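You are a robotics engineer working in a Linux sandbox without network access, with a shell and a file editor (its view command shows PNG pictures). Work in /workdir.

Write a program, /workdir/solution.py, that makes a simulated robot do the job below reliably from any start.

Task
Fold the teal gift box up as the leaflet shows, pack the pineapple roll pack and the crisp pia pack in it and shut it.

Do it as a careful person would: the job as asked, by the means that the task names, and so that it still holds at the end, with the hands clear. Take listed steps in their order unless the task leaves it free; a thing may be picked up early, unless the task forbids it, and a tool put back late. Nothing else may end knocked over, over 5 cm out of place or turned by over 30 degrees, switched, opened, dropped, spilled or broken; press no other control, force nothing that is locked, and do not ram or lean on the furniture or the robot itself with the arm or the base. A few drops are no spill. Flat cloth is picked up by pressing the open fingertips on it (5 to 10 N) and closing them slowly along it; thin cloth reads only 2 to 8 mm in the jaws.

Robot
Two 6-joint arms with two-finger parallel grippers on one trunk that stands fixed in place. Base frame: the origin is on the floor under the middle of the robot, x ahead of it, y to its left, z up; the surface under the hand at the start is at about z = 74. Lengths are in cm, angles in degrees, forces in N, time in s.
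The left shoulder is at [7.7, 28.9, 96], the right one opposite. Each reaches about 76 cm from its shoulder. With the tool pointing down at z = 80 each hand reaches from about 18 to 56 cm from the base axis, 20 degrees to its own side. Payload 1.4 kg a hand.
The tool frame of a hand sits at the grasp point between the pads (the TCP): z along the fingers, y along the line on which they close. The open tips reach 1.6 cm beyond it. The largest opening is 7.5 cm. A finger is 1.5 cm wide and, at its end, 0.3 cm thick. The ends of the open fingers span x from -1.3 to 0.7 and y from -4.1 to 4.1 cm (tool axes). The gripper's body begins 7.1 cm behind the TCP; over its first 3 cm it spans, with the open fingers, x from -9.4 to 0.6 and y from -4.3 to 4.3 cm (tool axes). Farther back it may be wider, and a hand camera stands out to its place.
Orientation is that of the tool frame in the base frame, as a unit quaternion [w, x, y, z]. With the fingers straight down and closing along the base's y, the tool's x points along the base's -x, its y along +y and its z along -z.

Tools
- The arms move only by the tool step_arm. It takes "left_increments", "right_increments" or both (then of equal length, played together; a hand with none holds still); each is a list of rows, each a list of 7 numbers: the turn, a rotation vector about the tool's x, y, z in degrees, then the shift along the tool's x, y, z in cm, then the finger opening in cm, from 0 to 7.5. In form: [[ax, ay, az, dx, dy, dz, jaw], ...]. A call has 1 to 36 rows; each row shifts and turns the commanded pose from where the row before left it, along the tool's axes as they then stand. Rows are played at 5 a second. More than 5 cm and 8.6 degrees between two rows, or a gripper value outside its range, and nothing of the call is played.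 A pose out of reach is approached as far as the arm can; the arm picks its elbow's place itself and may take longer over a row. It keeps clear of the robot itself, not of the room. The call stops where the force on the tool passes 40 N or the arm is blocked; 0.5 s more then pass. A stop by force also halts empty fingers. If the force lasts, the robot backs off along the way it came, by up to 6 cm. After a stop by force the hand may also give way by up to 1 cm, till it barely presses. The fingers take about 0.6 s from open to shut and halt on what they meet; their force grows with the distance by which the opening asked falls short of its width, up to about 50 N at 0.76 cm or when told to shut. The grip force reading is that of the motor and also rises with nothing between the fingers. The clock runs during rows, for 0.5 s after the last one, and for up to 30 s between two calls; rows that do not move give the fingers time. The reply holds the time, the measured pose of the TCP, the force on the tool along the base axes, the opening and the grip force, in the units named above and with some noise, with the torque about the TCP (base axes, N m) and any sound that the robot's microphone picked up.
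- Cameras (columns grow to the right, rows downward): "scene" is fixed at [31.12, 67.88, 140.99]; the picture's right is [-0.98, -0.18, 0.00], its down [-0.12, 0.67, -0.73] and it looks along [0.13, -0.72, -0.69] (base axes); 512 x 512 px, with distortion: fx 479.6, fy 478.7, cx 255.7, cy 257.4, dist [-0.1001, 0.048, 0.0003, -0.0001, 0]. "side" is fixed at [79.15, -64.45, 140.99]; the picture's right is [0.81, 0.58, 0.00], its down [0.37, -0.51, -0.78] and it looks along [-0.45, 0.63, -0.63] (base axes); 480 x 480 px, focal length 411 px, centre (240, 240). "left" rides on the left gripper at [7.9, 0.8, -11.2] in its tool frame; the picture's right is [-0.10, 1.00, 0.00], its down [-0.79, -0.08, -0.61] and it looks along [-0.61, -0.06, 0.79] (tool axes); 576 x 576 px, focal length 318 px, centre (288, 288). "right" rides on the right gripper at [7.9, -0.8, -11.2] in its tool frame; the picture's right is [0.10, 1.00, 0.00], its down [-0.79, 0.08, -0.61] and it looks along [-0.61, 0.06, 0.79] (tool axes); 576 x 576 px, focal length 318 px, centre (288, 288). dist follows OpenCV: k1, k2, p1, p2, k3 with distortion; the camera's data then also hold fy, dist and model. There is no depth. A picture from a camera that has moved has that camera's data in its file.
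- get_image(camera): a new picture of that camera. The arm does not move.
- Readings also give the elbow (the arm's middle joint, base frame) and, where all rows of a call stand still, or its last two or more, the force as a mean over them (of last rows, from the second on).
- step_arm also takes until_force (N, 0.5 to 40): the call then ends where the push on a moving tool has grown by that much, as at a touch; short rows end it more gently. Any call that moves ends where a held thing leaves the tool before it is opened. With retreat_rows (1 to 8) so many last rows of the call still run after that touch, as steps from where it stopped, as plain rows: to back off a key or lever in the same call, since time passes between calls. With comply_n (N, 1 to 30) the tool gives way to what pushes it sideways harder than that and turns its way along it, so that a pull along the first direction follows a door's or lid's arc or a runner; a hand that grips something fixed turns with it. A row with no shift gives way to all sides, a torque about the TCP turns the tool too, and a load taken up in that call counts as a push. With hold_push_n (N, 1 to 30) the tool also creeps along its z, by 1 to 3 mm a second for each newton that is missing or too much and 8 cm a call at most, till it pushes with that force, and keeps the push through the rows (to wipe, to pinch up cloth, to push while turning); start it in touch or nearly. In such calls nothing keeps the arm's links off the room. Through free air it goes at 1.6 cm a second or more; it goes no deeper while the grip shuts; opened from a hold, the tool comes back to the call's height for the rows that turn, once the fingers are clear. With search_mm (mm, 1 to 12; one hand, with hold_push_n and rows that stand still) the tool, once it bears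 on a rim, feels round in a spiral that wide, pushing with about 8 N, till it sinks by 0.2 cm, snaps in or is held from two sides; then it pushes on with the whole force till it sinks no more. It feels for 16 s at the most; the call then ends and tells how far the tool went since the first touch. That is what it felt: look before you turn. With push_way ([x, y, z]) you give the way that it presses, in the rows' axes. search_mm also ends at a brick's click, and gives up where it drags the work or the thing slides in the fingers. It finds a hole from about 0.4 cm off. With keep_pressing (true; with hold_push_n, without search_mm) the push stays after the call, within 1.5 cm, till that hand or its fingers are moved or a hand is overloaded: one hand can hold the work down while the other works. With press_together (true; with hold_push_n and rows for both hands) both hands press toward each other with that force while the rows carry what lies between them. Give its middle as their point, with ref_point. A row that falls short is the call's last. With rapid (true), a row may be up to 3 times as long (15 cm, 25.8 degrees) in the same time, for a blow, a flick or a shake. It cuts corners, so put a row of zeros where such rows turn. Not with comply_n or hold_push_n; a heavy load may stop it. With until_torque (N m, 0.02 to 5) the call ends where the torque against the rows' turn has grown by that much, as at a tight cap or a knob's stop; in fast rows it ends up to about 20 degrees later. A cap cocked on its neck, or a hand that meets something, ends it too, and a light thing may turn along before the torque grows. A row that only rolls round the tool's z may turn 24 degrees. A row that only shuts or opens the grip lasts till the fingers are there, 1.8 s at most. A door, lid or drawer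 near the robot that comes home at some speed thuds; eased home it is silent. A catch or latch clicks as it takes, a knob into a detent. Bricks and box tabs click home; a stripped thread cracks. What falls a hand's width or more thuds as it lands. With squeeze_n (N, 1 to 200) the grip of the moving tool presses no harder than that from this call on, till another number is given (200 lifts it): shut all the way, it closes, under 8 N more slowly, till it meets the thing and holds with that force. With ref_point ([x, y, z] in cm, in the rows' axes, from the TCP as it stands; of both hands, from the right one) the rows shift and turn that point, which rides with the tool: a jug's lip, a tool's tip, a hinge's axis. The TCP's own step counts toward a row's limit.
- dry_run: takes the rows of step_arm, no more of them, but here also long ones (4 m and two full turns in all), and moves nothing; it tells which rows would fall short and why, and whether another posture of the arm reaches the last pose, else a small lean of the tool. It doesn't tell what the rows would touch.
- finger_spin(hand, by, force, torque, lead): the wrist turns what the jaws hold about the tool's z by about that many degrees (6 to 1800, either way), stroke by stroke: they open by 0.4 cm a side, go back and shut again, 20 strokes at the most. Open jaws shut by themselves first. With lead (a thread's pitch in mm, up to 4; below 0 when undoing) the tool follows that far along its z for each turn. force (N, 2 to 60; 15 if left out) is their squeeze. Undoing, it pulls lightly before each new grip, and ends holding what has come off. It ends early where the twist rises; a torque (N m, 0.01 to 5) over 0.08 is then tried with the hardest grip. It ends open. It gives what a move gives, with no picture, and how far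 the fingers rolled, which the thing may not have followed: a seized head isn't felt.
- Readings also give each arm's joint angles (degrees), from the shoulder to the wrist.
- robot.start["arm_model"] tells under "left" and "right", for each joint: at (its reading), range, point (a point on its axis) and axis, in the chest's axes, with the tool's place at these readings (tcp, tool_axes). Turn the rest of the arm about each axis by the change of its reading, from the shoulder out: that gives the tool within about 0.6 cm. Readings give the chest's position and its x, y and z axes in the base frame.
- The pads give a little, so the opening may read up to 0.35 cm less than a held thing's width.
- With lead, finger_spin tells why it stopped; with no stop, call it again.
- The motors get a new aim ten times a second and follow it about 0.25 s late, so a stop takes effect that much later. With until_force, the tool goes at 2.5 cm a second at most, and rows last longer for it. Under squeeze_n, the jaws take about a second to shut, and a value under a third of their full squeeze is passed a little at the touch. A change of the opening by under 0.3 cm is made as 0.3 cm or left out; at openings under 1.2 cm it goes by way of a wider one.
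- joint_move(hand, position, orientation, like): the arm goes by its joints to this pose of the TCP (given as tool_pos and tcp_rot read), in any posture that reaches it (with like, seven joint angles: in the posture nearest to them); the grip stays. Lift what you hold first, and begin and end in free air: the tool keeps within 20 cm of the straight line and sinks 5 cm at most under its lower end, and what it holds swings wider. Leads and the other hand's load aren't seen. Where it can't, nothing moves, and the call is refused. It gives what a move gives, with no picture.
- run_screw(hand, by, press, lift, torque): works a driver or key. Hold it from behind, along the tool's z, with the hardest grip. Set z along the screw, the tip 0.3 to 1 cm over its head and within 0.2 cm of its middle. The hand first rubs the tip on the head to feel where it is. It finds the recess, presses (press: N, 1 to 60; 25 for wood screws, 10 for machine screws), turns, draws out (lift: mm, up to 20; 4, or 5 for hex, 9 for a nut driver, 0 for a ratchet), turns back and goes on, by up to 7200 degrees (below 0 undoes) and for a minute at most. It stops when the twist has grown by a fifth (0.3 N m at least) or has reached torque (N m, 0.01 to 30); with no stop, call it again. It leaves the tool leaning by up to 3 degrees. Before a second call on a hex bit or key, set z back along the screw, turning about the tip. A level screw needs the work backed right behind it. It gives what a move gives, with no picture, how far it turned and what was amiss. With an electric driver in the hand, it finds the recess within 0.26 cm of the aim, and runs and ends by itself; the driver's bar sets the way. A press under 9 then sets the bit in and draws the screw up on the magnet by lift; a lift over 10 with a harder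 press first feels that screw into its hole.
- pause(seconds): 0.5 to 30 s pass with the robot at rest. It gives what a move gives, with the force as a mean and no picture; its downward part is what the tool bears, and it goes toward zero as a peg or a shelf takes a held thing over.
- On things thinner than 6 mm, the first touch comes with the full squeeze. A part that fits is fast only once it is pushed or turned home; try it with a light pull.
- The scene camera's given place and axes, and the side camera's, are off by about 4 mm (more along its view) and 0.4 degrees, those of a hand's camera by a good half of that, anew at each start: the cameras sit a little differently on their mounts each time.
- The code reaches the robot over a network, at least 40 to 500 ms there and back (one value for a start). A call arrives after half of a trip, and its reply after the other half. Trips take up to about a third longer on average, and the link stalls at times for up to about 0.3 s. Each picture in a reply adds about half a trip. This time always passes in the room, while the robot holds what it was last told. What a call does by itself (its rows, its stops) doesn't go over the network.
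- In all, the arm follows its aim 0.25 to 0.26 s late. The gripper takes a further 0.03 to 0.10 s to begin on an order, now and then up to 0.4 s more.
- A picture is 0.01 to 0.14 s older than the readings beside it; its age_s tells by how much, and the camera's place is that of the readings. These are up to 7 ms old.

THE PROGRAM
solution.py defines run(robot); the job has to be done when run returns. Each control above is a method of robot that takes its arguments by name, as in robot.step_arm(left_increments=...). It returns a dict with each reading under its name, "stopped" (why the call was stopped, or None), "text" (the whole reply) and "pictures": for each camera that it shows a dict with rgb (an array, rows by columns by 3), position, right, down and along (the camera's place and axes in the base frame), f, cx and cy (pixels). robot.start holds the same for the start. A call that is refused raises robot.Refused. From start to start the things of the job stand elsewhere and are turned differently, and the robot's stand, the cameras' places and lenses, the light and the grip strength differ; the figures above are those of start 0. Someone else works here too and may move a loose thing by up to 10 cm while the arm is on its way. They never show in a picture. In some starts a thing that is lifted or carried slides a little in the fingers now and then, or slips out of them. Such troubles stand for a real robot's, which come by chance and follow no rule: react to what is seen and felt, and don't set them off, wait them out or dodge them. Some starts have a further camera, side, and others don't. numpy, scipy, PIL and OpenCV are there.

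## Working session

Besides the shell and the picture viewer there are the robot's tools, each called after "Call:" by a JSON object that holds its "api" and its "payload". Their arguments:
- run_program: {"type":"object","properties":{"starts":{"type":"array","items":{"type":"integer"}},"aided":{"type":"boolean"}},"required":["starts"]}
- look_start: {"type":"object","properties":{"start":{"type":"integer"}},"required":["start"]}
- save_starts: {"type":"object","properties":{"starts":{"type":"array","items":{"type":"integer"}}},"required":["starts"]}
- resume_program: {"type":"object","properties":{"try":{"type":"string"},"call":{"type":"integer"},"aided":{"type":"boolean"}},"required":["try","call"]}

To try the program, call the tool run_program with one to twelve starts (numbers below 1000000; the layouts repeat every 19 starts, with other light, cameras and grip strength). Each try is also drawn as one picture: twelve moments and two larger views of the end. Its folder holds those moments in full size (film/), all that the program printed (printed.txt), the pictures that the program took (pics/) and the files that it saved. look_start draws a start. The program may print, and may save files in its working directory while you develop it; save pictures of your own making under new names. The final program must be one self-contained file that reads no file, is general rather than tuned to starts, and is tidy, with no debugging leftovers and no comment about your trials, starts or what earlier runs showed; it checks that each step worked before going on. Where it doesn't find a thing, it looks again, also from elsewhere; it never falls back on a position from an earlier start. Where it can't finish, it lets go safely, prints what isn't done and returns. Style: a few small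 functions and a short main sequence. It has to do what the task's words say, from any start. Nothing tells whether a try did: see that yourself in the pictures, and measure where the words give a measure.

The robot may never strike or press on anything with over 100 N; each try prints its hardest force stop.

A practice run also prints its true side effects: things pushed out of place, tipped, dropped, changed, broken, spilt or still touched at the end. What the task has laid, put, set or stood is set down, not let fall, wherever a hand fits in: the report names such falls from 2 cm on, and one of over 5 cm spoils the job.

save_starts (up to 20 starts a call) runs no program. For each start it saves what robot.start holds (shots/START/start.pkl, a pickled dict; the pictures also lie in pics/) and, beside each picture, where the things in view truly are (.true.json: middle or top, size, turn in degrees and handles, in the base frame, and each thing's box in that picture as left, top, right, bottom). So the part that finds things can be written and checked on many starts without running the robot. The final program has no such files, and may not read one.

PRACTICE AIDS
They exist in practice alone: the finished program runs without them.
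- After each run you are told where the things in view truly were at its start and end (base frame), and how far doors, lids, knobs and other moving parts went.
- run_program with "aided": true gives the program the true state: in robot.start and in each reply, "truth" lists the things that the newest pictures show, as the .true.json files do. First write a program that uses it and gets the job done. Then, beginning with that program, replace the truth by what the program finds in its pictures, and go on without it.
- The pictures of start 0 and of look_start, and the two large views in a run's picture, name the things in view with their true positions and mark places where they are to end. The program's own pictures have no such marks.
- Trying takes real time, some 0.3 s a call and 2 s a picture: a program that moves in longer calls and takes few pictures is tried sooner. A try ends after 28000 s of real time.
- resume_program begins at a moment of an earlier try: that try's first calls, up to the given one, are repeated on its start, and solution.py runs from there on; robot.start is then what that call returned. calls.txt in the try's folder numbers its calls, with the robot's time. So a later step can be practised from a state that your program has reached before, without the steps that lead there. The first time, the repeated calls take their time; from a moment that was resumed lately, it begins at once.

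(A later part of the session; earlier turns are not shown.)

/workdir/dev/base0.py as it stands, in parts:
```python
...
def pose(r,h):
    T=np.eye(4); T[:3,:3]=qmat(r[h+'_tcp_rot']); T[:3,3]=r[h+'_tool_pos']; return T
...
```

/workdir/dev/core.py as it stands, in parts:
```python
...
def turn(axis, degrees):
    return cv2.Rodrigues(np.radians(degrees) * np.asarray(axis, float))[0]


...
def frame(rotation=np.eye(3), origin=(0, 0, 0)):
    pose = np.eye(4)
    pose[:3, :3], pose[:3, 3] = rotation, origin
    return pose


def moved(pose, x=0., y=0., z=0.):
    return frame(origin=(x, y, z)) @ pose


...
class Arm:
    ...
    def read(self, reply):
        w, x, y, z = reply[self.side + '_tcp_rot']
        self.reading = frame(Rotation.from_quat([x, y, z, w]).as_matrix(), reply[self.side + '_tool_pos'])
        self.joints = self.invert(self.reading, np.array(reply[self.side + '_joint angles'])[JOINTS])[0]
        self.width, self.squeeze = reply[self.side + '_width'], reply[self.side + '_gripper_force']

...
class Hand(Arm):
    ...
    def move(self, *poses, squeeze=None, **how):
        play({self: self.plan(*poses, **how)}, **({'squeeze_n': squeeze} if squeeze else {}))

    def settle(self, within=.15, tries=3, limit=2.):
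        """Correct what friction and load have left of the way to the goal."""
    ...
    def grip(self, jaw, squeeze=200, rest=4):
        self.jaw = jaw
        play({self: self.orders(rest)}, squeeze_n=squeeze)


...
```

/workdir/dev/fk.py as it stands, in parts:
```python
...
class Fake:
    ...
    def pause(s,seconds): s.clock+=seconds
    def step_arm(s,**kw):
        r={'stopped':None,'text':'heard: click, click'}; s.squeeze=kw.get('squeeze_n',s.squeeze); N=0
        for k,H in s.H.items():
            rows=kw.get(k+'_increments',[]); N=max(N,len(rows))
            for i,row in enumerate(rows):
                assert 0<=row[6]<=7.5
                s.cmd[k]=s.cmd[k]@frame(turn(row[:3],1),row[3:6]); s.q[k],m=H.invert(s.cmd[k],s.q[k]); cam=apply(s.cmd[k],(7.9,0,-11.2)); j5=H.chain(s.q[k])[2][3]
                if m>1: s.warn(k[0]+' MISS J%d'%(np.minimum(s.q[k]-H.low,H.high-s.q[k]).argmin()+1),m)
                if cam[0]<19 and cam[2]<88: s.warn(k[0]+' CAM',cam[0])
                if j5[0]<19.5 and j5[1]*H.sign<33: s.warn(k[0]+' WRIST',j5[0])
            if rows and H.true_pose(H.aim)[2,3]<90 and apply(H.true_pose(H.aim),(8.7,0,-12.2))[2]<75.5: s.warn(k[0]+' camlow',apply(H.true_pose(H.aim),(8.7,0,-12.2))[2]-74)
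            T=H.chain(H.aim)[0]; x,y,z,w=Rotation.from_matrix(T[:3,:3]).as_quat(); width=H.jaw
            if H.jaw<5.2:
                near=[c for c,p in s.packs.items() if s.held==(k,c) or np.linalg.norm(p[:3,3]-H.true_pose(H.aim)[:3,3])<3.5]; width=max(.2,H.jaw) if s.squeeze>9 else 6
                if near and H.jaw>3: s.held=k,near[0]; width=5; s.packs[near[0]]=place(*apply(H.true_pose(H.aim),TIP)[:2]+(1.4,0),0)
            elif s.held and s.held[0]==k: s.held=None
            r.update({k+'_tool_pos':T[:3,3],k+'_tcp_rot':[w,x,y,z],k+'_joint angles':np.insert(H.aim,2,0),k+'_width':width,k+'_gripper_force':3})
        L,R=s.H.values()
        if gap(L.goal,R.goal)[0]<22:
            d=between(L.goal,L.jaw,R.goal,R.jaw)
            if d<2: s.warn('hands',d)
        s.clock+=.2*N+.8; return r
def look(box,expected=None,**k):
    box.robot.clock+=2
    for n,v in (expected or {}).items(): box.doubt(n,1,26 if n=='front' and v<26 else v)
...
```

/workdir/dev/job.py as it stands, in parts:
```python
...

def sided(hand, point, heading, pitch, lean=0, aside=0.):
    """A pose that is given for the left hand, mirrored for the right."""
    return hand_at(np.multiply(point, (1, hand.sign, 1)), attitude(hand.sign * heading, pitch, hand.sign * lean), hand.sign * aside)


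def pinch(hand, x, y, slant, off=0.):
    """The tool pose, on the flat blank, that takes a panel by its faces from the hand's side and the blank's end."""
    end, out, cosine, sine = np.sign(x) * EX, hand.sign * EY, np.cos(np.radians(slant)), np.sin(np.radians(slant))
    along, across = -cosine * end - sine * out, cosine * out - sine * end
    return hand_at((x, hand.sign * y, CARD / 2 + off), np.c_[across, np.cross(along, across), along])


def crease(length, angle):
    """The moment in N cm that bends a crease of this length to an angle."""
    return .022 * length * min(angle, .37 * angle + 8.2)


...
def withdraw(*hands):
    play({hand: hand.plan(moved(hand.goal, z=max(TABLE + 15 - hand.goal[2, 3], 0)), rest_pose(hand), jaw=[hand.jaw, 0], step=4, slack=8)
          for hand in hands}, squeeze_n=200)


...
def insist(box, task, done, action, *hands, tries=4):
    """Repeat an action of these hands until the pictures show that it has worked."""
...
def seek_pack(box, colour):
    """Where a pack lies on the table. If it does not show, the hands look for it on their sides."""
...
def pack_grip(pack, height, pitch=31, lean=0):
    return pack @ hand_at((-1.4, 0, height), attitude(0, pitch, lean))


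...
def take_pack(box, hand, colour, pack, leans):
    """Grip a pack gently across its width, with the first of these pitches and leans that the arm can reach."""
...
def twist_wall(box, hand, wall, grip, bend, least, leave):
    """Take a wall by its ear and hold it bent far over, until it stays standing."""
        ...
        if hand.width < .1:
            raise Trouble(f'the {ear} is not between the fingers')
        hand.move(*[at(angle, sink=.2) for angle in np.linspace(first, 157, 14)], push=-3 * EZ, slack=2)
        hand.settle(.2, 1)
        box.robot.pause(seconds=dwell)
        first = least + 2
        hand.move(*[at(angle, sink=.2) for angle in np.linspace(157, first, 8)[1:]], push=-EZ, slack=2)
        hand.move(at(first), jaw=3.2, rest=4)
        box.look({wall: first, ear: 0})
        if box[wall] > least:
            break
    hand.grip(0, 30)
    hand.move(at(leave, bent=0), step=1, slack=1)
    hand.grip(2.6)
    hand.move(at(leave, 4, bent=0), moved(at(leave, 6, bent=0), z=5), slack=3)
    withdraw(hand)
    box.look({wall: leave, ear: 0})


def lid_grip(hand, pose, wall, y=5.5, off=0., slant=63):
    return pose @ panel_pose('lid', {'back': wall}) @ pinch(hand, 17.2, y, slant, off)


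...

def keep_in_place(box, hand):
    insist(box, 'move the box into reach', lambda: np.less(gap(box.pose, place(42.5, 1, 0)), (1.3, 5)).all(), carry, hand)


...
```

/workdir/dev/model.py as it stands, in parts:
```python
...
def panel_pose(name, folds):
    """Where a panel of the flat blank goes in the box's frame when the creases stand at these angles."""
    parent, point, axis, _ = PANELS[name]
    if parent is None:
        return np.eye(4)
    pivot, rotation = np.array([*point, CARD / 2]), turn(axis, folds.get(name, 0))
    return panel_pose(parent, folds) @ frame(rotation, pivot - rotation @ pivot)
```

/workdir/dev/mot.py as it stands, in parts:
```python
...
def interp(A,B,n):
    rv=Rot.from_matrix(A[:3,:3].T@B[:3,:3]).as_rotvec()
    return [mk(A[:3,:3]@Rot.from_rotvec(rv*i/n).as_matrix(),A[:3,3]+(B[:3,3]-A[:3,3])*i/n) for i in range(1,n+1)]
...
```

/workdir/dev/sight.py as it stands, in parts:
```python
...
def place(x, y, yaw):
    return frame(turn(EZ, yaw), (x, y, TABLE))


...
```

```bash
cd /workdir && python3 - <<'EOF'
p='/workdir/dev/job.py'; s=open(p).read()
s=s.replace("""        box.look({wall: first, ear: 0})
""","""        box.look({wall: first, f'left {wall} ear': -10, f'right {wall} ear': -10})
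""").replace("box.look({wall: leave, ear: 0})","box.look({wall: leave})")
s=s.replace("hand.move(at(leave, bent=0), step=1, slack=1)","hand.move(at(leave, sink=.2, bent=-5), push=-3 * EZ, step=1, slack=1)").replace("at(leave, 4, bent=0), moved(at(leave, 6, bent=0)","at(leave, 4, bent=-5), moved(at(leave, 6, bent=-5)")
s=s[:s.index("def keep_in_place")]+'''def keep_in_place(box, hand, within=(2.2, 6)):
    insist(box, 'move the box into reach', lambda: np.less(gap(box.pose, place(42.5, 1, 0)), within).all(), carry, hand)


def raise_walls(box, left, right):
    insist(box, 'stand the back wall up', lambda: box['back'] > 70,
           lambda box, hand: twist_wall(box, hand, 'back', pinch(hand, 9.35, 11.2, 58), 18, 76, 82), right)
    keep_in_place(box, left, (1.3, 5))
    insist(box, 'stand the front wall up', lambda: box['front'] > 62,
           lambda box, hand: twist_wall(box, hand, 'front', pinch(hand, -9.45, 11.8, 61), 15, 85, 70), right)


def lean_lid(box, hand, wall):
    hand.move(moved(lid_grip(hand, box.pose, wall), z=-.1), push=-5 * EZ, step=.5, slack=2)
    hand.settle(.35, 1)
    box.look({'back': wall})


def hold_lid(box, hand, wall):
    """Pinch the standing lid and press the box to the table with it."""
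    now = max(box['back'], 74)
    hand.move(lid_grip(hand, box.pose, now, 14, .5), jaw=6, squeeze=200, slack=3)
    hand.move(lid_grip(hand, box.pose, now, 5.5, .3), lid_grip(hand, box.pose, now), step=1.5, slack=3)
    hand.settle(.3, 1)
    hand.grip(0, 50)
    lean_lid(box, hand, wall)


def let_slip(box, hand):
    """Open a pinch and leave to the side."""
    hand.move(hand.goal, rest=2, slack=9)
    hand.grip(4.5)
    hand.move(moved(hand.goal, *8.5 * hand.sign * box.pose[:3, 1] + EZ), slack=9)
    withdraw(hand)


def sweep_ear(box, hand, wall):
    """Push an ear in and far over with the fingertips, so that it stays in."""
    way = [box.pose @ sided(hand, stop[:3], *stop[3:]) for stop in EAR_WAYS[wall]]
    inward = -EX if wall == 'back' else EX
    forces = [crease(5.5, angle) / 4.3 * turn(EZ, -angle * hand.sign * inward[0]) @ inward for angle in (0, 10, 35, 60, 90, 120, 150)]
    hand.move(moved(way[0], y=4 * hand.sign, z=5), way[0], jaw=0, squeeze=200, slack=1)
    hand.settle(.3, 1)
    hand.move(*way[:5], push=forces[:5], step=1, slack=1)
    hand.settle(.4, 1)
    hand.move(*way[5:], push=forces[5:], step=1, slack=1)
    hand.settle(.2, 2)
    box.robot.pause(seconds=2)
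    hand.move(*way[5:2:-1], box.pose @ sided(hand, (-1.5 * inward[0], 12, 9), -80, 45), step=1, slack=1, rest=3)
    box.look({f'{hand.side} {wall} ear': 80, wall: box[wall]})


def nudge_front(box, hand):
    """Push the front wall upright again."""
    def at(x, z):
        return box.pose @ sided(hand, (x, 5, z), -90, 35, 12)

    hand.move(at(-10.5, 10), at(-10, 4), jaw=0, slack=1)
    hand.move(at(-6.6, 4), step=1, push=EX, slack=1)
    hand.settle(.3, 1)
    hand.move(at(-8.5, 4.2), at(-9, 10), step=.8, slack=1, rest=3)
    box.look({'front': 86})


def fold_ears(box, left, right):
    for hand, helper in (right, left), (left, right):
        keep_in_place(box, left)
        hold_lid(box, helper, 81)
        for wall in 'back', 'front':
            sweep_ear(box, hand, wall)
        nudge_front(box, hand)
        withdraw(hand)
        let_slip(box, helper)
        box.look()


def roll_side(box, hand, helper):
    """Sweep a side up, roll it over the ears between the fingers, and press its tabs home."""
    def at(y, z, lean, jaw=0, *_):
        deep = np.interp(z, (1.5, 4.6), (1, 0)) * (y < 9)
        return box.pose @ sided(hand, (-2.1 + .8 * deep, y, z), 0, np.interp(y, (14, 19.5), (36 - 5 * deep, 20)), -lean, -jaw / 2)

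    def follow(way, step):
        hand.move(*[at(*stop) for stop in way], jaw=[stop[3] for stop in way], push=[(0, -hand.sign * stop[4], stop[5]) for stop in way], step=step, slack=1)

    hold_lid(box, helper, 88 if box[helper.side + ' outer'] > 80 else 81)
    hand.move(at(22.3, 7, 45), at(22.3, .9, 45), jaw=0, squeeze=200, slack=1)
    hand.settle(.2, 2)
    hand.move(at(21.3, .55, 45), at(19.6, .55, 45), at(19, 1.2, 45), step=.7, slack=1)
    follow(SIDE_RISE, 1)
    lean_lid(box, helper, 90)
    follow(SIDE_ROLL, .7)
    hand.settle(.3, 1)
    hand.heard = ''
    for squeeze in 28, 38, 50:
        hand.move(at(7.8, 1.5, 0), jaw=0, squeeze=squeeze, rest=5)
        hand.move(at(7.9, 1.4, -14), push=-8 * EZ, swing=2.5, rest=3)
        if hand.heard.count('click') > 1:
            break
    hand.move(at(7.9, 1.5, 0), jaw=2.5, rest=2)
    withdraw(hand)
    let_slip(box, helper)
    box.look({f'{hand.side} {part}': angle for part, angle in LATCHED.items()})


def fold_sides(box, left, right):
    for hand, helper in (left, right), (right, left):
        keep_in_place(box, left)
        insist(box, f'latch the {hand.side} side', lambda: box[hand.side + ' outer'] > 84 and hand.heard.count('click') > 1, roll_side, hand, helper, tries=1)


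def put_pack(box, hand, colour, level):
    """Set a pack down in the box, lengthwise."""
    def at(x, y, z):
        return pack_grip(box.pose @ frame(origin=(x, hand.sign * y, 0)), z)

    take_pack(box, hand, colour, seek_pack(box, colour), [(31, 0)])
    hand.move(moved(hand.goal, z=10), at(-3, 16, 11), at(-3, 0, 10), at(.2, 0, 8), step=2.5, slack=2)
    hand.settle(.2, 2)
    box.look()
    hand.move(at(.3, 0, level + 1.5), step=1.5)
    hand.move(at(.5, 0, level + .4), step=.5, push=-EZ)
    hand.grip(6.4)
    hand.move(at(.4, 0, 7), at(-3, 0, 11), at(-3, 16, 13), slack=2)
    withdraw(hand)
    box.look()


def fill(box, left, right):
    put_pack(box, left, 'yellow', CARD)
    put_pack(box, right, 'red', CARD + 1.8)


def tuck_grip(hand, pose, tuck=0, lid=1, x=24.9):
    return pose @ panel_pose('tuck', {'back': 89, 'lid': lid, 'tuck': tuck}) @ pinch(hand, x, 4.3, 50)


def hold_tuck(box, hand):
    """Pinch the top of the standing lid and press the box to the table with it."""
    near = tuck_grip(hand, box.pose, x=25.4)
    hand.move(moved(near, -6, 13 * hand.sign), moved(near, *7 * hand.sign * box.pose[:3, 1]), jaw=5, squeeze=200, slack=6)
    hand.move(tuck_grip(hand, box.pose), step=1.5, slack=2)
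    hand.settle(.3, 1)
    hand.grip(0, 50)
    hand.move(moved(hand.goal, z=-.1), push=-4 * EZ, slack=2, rest=3)
    box.look()


def sweep_wing(box, hand, helper):
    """Push a wing in and hold it far over, so that it stays in."""
    def at(x, y, heading, lean):
        return box.pose @ sided(hand, (x, y, 11.8), heading, 57, lean)

    hold_tuck(box, helper)
    way = [at(*stop) for stop in WING_WAY]
    forces = [crease(10.7, angle) / 4 * turn(EZ, hand.sign * angle) @ -EX for angle in (0, 10, 35, 60, 90, 120, 138, 155)]
    hand.move(at(3, 17, -90, 0), at(8.6, 15.5, -90, 0), way[0], jaw=0, squeeze=200, slack=2)
    hand.settle(.3, 1)
    hand.move(*way[:5], push=forces[:5], step=1, slack=2)
    hand.settle(.3, 1)
    hand.move(*way[5:], push=forces[5:], step=1, slack=2)
    hand.settle(.2, 2)
    box.robot.pause(seconds=15)
    hand.move(*way[6:3:-1], at(-.5, 8, -70, 5), at(-1, 15, -80, 0), step=1, slack=2)
    withdraw(hand)
    let_slip(box, helper)
    box.look({hand.side + ' wing': 92})


def fold_wings(box, left, right):
    for hand, helper in (right, left), (left, right):
        sweep_wing(box, hand, helper)


STEPS = [(survey, 'find the blank'), (park_packs, 'lay the packs aside'), (set_up, 'slide the blank into place'),
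         (lift_flaps, 'lift the flaps'), (raise_walls, 'stand the front and back walls up'), (fold_ears, 'fold the ears in'),
         (fold_sides, 'roll the sides over'), (fill, 'put the packs in'), (fold_wings, 'fold the wings in')]
'''
s=s.replace("""

def sided(""","""
EAR_WAYS = {  # x, y, z, heading, pitch, lean
    'back': [(8.8, 13.1, 2.6, -90, 57, 0), (5.6, 13.1, 2.6, -90, 57, 0), (3.3, 12.2, 2.6, -85, 55, 5), (2.1, 10.4, 2.7, -75, 52, 5),
             (1.9, 8.2, 2.7, -65, 50, 5), (2.3, 6.3, 2.5, -55, 50, 5), (3.4, 5, 2.2, -45, 50, 5)],
    'front': [(-9, 12.8, 1.3, -90, 48, 22), (-5.6, 12.8, 1.3, -90, 48, 22), (-3.8, 12.1, 1.8, -90, 48, 18), (-2.6, 10.5, 2.6, -90, 50, 10),
              (-2.3, 8.3, 2.9, -90, 50, 3), (-2.8, 6.3, 2.7, -90, 50, 0), (-3.9, 4.9, 2.3, -90, 50, 0)]}
SIDE_RISE = [  # y, z, lean, opening, inward force, upward force
    (18.6, 3, 45, 0, .3, .5), (17.8, 5.2, 45, 0, .5, .6), (16.2, 7.6, 42, 3, .7, .5), (13.8, 9.3, 38, 6, .8, .2),
    (11.3, 10.3, 36, 6, .9, 0), (8.6, 10.6, 35, 6.5, 1, -.4), (6.3, 10.3, 33, 6.5, 1, -.7), (4.5, 9.5, 32, 6.5, .8, -1.1)]
SIDE_ROLL = [(3.6, 8.2, 28, 6.5, .5, -1.6), (3.3, 6.7, 24, 6.2, 0, -2.2), (3.7, 4.6, 13, 5.2, 0, -2), (5, 2.6, 4, 3.8, 0, -1.5), (5.7, 1.6, 0, 3, 0, -1)]
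LATCHED = {'outer': 90, 'top': 82, 'inner': 97, 'front ear': 90, 'back ear': 90}
WING_WAY = [  # x, y, heading, lean
    (8.6, 11.1, -90, 0), (5.6, 11.1, -90, 0), (3.7, 10.6, -85, 5), (2.6, 9.3, -75, 5),
    (2.4, 7.4, -65, 5), (2.7, 5.6, -55, 5), (3.3, 4.7, -50, 5), (4.15, 4.1, -45, 5)]


def sided(""",1)
s=s.replace("""    follow(SIDE_RISE, 1)
""","""    follow(SIDE_RISE, 1)
    box.look({hand.side + ' outer': 88, hand.side + ' top': 30, hand.side + ' inner': 25})
""")
open(p,'w').write(s)
p='/workdir/dev/fk.py'; s=open(p).read()
s=s.replace("if cam[0]<19 and cam[2]<88:","if cam[0]<19 and cam[2]<88 and abs(cam[1])<30:")
open(p,'w').write(s)
EOF
dev/py dev/fk.py 0 2 8 14 17 4 2>&1 | cut -c1-350
```

```text
2 t=768 dq4 [-6, -1] {}
0 t=771 dq4 [0, -6] {}
8 t=765 dq4 [-1, 3] {}
14 t=774 dq4 [-6, 1] {}
17 t=769 dq4 [-4, -6] {}
4 t=769 dq4 [2, 1] {}
```

```bash
cd /workdir; cat solution.py; wc -l dev/core.py dev/model.py dev/sight.py dev/job.py dev/hz.py; cat dev/core.py
```

```text
import sys; sys.path.insert(0,'/workdir/dev')
import hz
def run(robot): hz.drive(robot)
  255 dev/core.py
   41 dev/model.py
  330 dev/sight.py
  533 dev/job.py
   78 dev/hz.py
 1237 total
import re

import cv2
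import numpy as np
from scipy.spatial.transform import Rotation

TABLE = 74.0
JOINTS = [0, 1, 3, 4, 5, 6]
STICTION = np.array([.42, .95, .88, .9, .7, .75])
SAG = np.array([0, -.15, -.17, 0, 0, 0])
STIFFNESS = np.array([75, 75, 75, 11, 10, 10.])
DOWN = np.diag([-1., 1, -1])
TIP = np.array([.6, 0, 1.3])
OPEN = 7.5
EX, EY, EZ = np.eye(3)


class Trouble(Exception):
    """A step cannot be carried on."""


def turn(axis, degrees):
    return cv2.Rodrigues(np.radians(degrees) * np.asarray(axis, float))[0]


def turn_vector(rotation):
    return np.degrees(Rotation.from_matrix(rotation).as_rotvec())


def frame(rotation=np.eye(3), origin=(0, 0, 0)):
    pose = np.eye(4)
    pose[:3, :3], pose[:3, 3] = rotation, origin
    return pose


def moved(pose, x=0., y=0., z=0.):
    return frame(origin=(x, y, z)) @ pose


def apply(pose, points):
    return np.asarray(points, float) @ pose[:3, :3].T + pose[:3, 3]


def gap(a, b):
    """Distance and angle between two poses."""
    cosine = (np.trace(a[:3, :3].T @ b[:3, :3]) - 1) / 2
    return np.linalg.norm(a[:3, 3] - b[:3, 3]), np.degrees(np.arccos(np.clip(cosine, -1, 1)))


def blend(a, b, share):
    twist = turn_vector(a[:3, :3].T @ b[:3, :3])
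    return frame(a[:3, :3] @ turn(twist, share), a[:3, 3] + share * (b[:3, 3] - a[:3, 3]))


def attitude(heading, pitch=25, lean=0):
    """Fingers down, tilted to point along the heading by pitch and to its left by lean."""
    return turn(EZ, heading) @ turn(EX, lean) @ turn(EY, -pitch) @ DOWN


def hand_at(point, rotation, aside=0.):
    """The tool pose that puts the fingertip, or a point aside of it, at a point."""
    return frame(rotation, np.asarray(point, float) - rotation @ (TIP + aside * EY))


class Arm:
    """Kinematics of one arm, its calibration and what it was last told."""

    def __init__(self, start, side):
        chest, model = np.array(start['chest position']), start['arm_model'][side]
        self.side, self.sign = side, 1 if side == 'left' else -1
        self.zero = np.array(model['at'])[JOINTS]
        self.low, self.high = (np.array(model['range'])[JOINTS] + [3, -3]).T
        self.low[2] = 22
        self.pivots = np.array(model['point'])[JOINTS] + chest
        axes = np.array(model['axis'])[JOINTS]
        self.axes = axes / np.linalg.norm(axes, axis=1)[:, None]
        self.home = frame(Rotation.from_matrix(np.array(model['tool_axes']).T).as_matrix(), model['tcp'] + chest)
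        self.error = np.zeros(9)
        self.jaw = OPEN
        self.read(start)
        self.sent = self.reading
        self.rebase()

    def chain(self, joints):
        link, axes, pivots = np.eye(4), [], []
        for axis, pivot, angle in zip(self.axes, self.pivots, joints - self.zero):
            axes.append(link[:3, :3] @ axis)
            pivots.append(apply(link, pivot))
            rotation = turn(axis, angle)
            link = link @ frame(rotation, pivot - rotation @ pivot)
        return link @ self.home, np.array(axes), np.array(pivots)

    def invert(self, pose, joints, offset=0):
        for _ in range(40):
            now, axes, pivots = self.chain(joints)
            miss = np.r_[pose[:3, 3] - now[:3, 3], 15 * np.radians(turn_vector(pose[:3, :3] @ now[:3, :3].T))]
            if np.linalg.norm(miss) < .01:
                break
            slope = np.r_[np.cross(axes, now[:3, 3] - pivots).T, 15 * axes.T]
            change = np.degrees(np.linalg.solve(slope.T @ slope + .3 * np.eye(6), slope.T @ miss))
            joints = np.clip(joints + change * min(1, 25 / np.abs(change).max()), self.low + offset, self.high + offset)
        return joints, np.linalg.norm(miss)

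    def droop(self, joints):
        """How far the hand's weight bends the wrist beyond its reading."""
        pose, axes, pivots = self.chain(joints)
        return .09 * np.cross(apply(pose, (-2, 0, -14)) - pivots[3], -EZ) @ axes[3] * np.eye(6)[3]

    def true_pose(self, joints=None, error=None):
        joints = self.joints if joints is None else joints
        error = self.error if error is None else error
        return frame(origin=error[6:]) @ self.chain(joints + error[:6] + self.droop(joints))[0]

    def solve(self, pose, near):
        """The joint readings at which the tool truly has this pose, and by how much they miss it."""
        offset = self.error[:6] + self.droop(near)
        joints, miss = self.invert(frame(origin=-self.error[6:]) @ pose, near + offset, offset)
        return joints - self.error[:6] - self.droop(joints - offset), miss

    def leeway(self, pose):
        """The degrees left to the nearest joint's stop at a pose; below zero where it is out of reach or too near the trunk."""
        joints, miss = self.solve(pose, self.solve(pose, self.zero)[0])
        return min(*joints - self.low, *self.high - joints, 4 * self.room(joints)) - 4 * miss

    def room(self, joints):
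        """How far hand, camera and wrist stay clear of the trunk."""
        pose, _, pivots = self.chain(joints)
        parts = np.r_[apply(pose, [(7.9, 0, -11.2), (0, 0, -8), (0, 0, 0)]), pivots[3:4]]
        return min(parts[:, 0] - (19.4, 20.8, 20.8, 19.9) + np.maximum(np.abs(parts[:, 1]) - 30, 0) + 9 * (parts[:, 2] > (88.5, 88.5, 88.5, 200)))

    def read(self, reply):
        w, x, y, z = reply[self.side + '_tcp_rot']
        self.reading = frame(Rotation.from_quat([x, y, z, w]).as_matrix(), reply[self.side + '_tool_pos'])
        self.joints = self.invert(self.reading, np.array(reply[self.side + '_joint angles'])[JOINTS])[0]
        self.width, self.squeeze = reply[self.side + '_width'], reply[self.side + '_gripper_force']

    def rebase(self):
        """Carry on from where the arm stands."""
        self.aim, self.goal = self.joints, self.true_pose()
        self.drag, self.trim, self.push = np.zeros(6), np.zeros(6), np.zeros(3)

    def order(self):
        """The pose to command so that the soft joints come to their aim against friction and load."""
        pose, axes, pivots = self.chain(self.aim)
        torque = np.cross(axes, (apply(pose, TIP) - pivots) / 100) @ self.push
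        joints = self.aim + self.drag + self.trim + SAG + np.degrees(torque / STIFFNESS)
        return moved(self.chain(joints)[0], x=max(-self.room(joints), 0))

    def orders(self, count=1):
        return count * [(self.order(), float(self.jaw))]

    def rows(self, pose, jaw):
        """Rows from the last commanded pose to this one."""
        start, self.sent = self.sent, pose
        distance, angle = gap(start, pose)
        count = int(max(distance / 4.8, angle / 8.3)) + 1
        twist, shift = turn_vector(start[:3, :3].T @ pose[:3, :3]) / count, (pose[:3, 3] - start[:3, 3]) / count
        return [[*twist.tolist(), *(shift @ start[:3, :3] @ turn(twist, i)).tolist(), jaw] for i in range(count)]

    def links(self):
        """Points along the arm from the shoulder to the wrist."""
        pivots = self.chain(self.joints)[2]
        return np.vstack([np.linspace(pivots[i], pivots[i + 1], 7) for i in (1, 2)])

    def tip(self, aside=0.):
        return apply(self.true_pose(), TIP + aside * EY)

    def lag(self):
        return np.linalg.norm(self.tip() - apply(self.goal, TIP))

    def level(self, height):
        """Correct the calibration by a touch: the fingertip stands at this height."""
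        self.error[8] += np.clip(height - self.tip()[2], -.4, .4)
        self.goal = self.true_pose(self.aim)


class Hand(Arm):
    """An arm that moves."""

    def __init__(self, robot, side):
        super().__init__(robot.start, side)
        self.robot, self.heard = robot, ''

    def plan(self, *poses, jaw=None, push=(0, 0, 0), step=3., swing=7., rest=1, slack=.3):
        """Orders through the poses, with an opening and a force to exert: one for all poses or one for each."""
        pushes = np.broadcast_to(np.asarray(push, float), (len(poses), 3))
        jaws = np.broadcast_to(self.jaw if jaw is None else jaw, len(poses))
        way, aim, goal, force, opening = [], self.aim, self.goal, self.push, jaws[0]
        for pose, wanted, width in zip(poses, pushes, jaws):
            distance, angle = gap(goal, pose)
            count = int(max(distance / step, angle / swing, np.linalg.norm(wanted - force) / 9)) + 1
            for share in np.arange(1, count + 1) / count:
                aim, miss = self.solve(blend(goal, pose, share), aim)
                if miss > slack:
                    raise Trouble(f'the {self.side} hand cannot reach {np.round(pose[:3, 3])}')
                way.append((aim, force + share * (wanted - force), opening + share * (width - opening)))
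            goal, force, opening = pose, wanted, width
        self.goal, orders = goal, []
        for aim, self.push, self.jaw in way:
            self.drag = np.clip(self.drag + 10 * (aim - self.aim), -STICTION, STICTION)
            self.aim, self.trim = aim, self.trim * .7
            orders += self.orders()
        return orders + self.orders(rest)

    def move(self, *poses, squeeze=None, **how):
        play({self: self.plan(*poses, **how)}, **({'squeeze_n': squeeze} if squeeze else {}))

    def settle(self, within=.15, tries=3, limit=2.):
        """Correct what friction and load have left of the way to the goal."""
        for _ in range(tries):
            if self.lag() < within:
                break
            if self.lag() > 5:
                raise Trouble(f'the {self.side} hand is caught')
            miss = self.aim - self.joints
            off = np.abs(miss) > [.08, .1, .1, .2, .2, .3]
            onward = miss * self.drag > .5 * np.abs(miss) * STICTION
            self.trim = np.clip(self.trim + off * miss * np.where(onward, 1, .4), -limit * 20 / STIFFNESS ** .6, limit * 20 / STIFFNESS ** .6)
            self.drag = np.where(off, np.sign(miss) * STICTION, self.drag)
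            play({self: self.orders(2)})

    def grip(self, jaw, squeeze=200, rest=4):
        self.jaw = jaw
        play({self: self.orders(rest)}, squeeze_n=squeeze)


def play(plans, **options):
    """Play the orders of one hand or of both together."""
    robot, done, length = next(iter(plans)).robot, 0, max(map(len, plans.values()))
    while done < length:
        rows, owners, before = {hand: [] for hand in plans}, [], {hand: hand.sent for hand in plans}
        while done < length and len(owners) < 33:
            new = {hand: hand.rows(*orders[min(done, len(orders) - 1)]) for hand, orders in plans.items()}
            count = max(map(len, new.values()))
            for hand in plans:
                rows[hand] += new[hand] + (count - len(new[hand])) * [[0.] * 6 + new[hand][-1][6:]]
            done += 1
            owners += count * [done]
        try:
            reply = robot.step_arm(**{hand.side + '_increments': rows[hand] for hand in plans}, **options)
        except robot.Refused as refusal:
            for hand in plans:
                hand.sent = before[hand]
            raise Trouble(str(refusal))
        lost = re.search(r'row (\d+).*held thing left', reply['stopped'] or '')
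        hitch = reply['stopped'] or next((line for line in reply['text'].split('\n') if 'short' in line), None)
        for hand in plans:
            hand.read(reply)
            hand.heard += reply['text']
            if reply['stopped']:
                hand.sent = hand.reading
        if lost:
            done = owners[int(lost[1]) - 1]
        elif hitch:
            raise Trouble(hitch)
```

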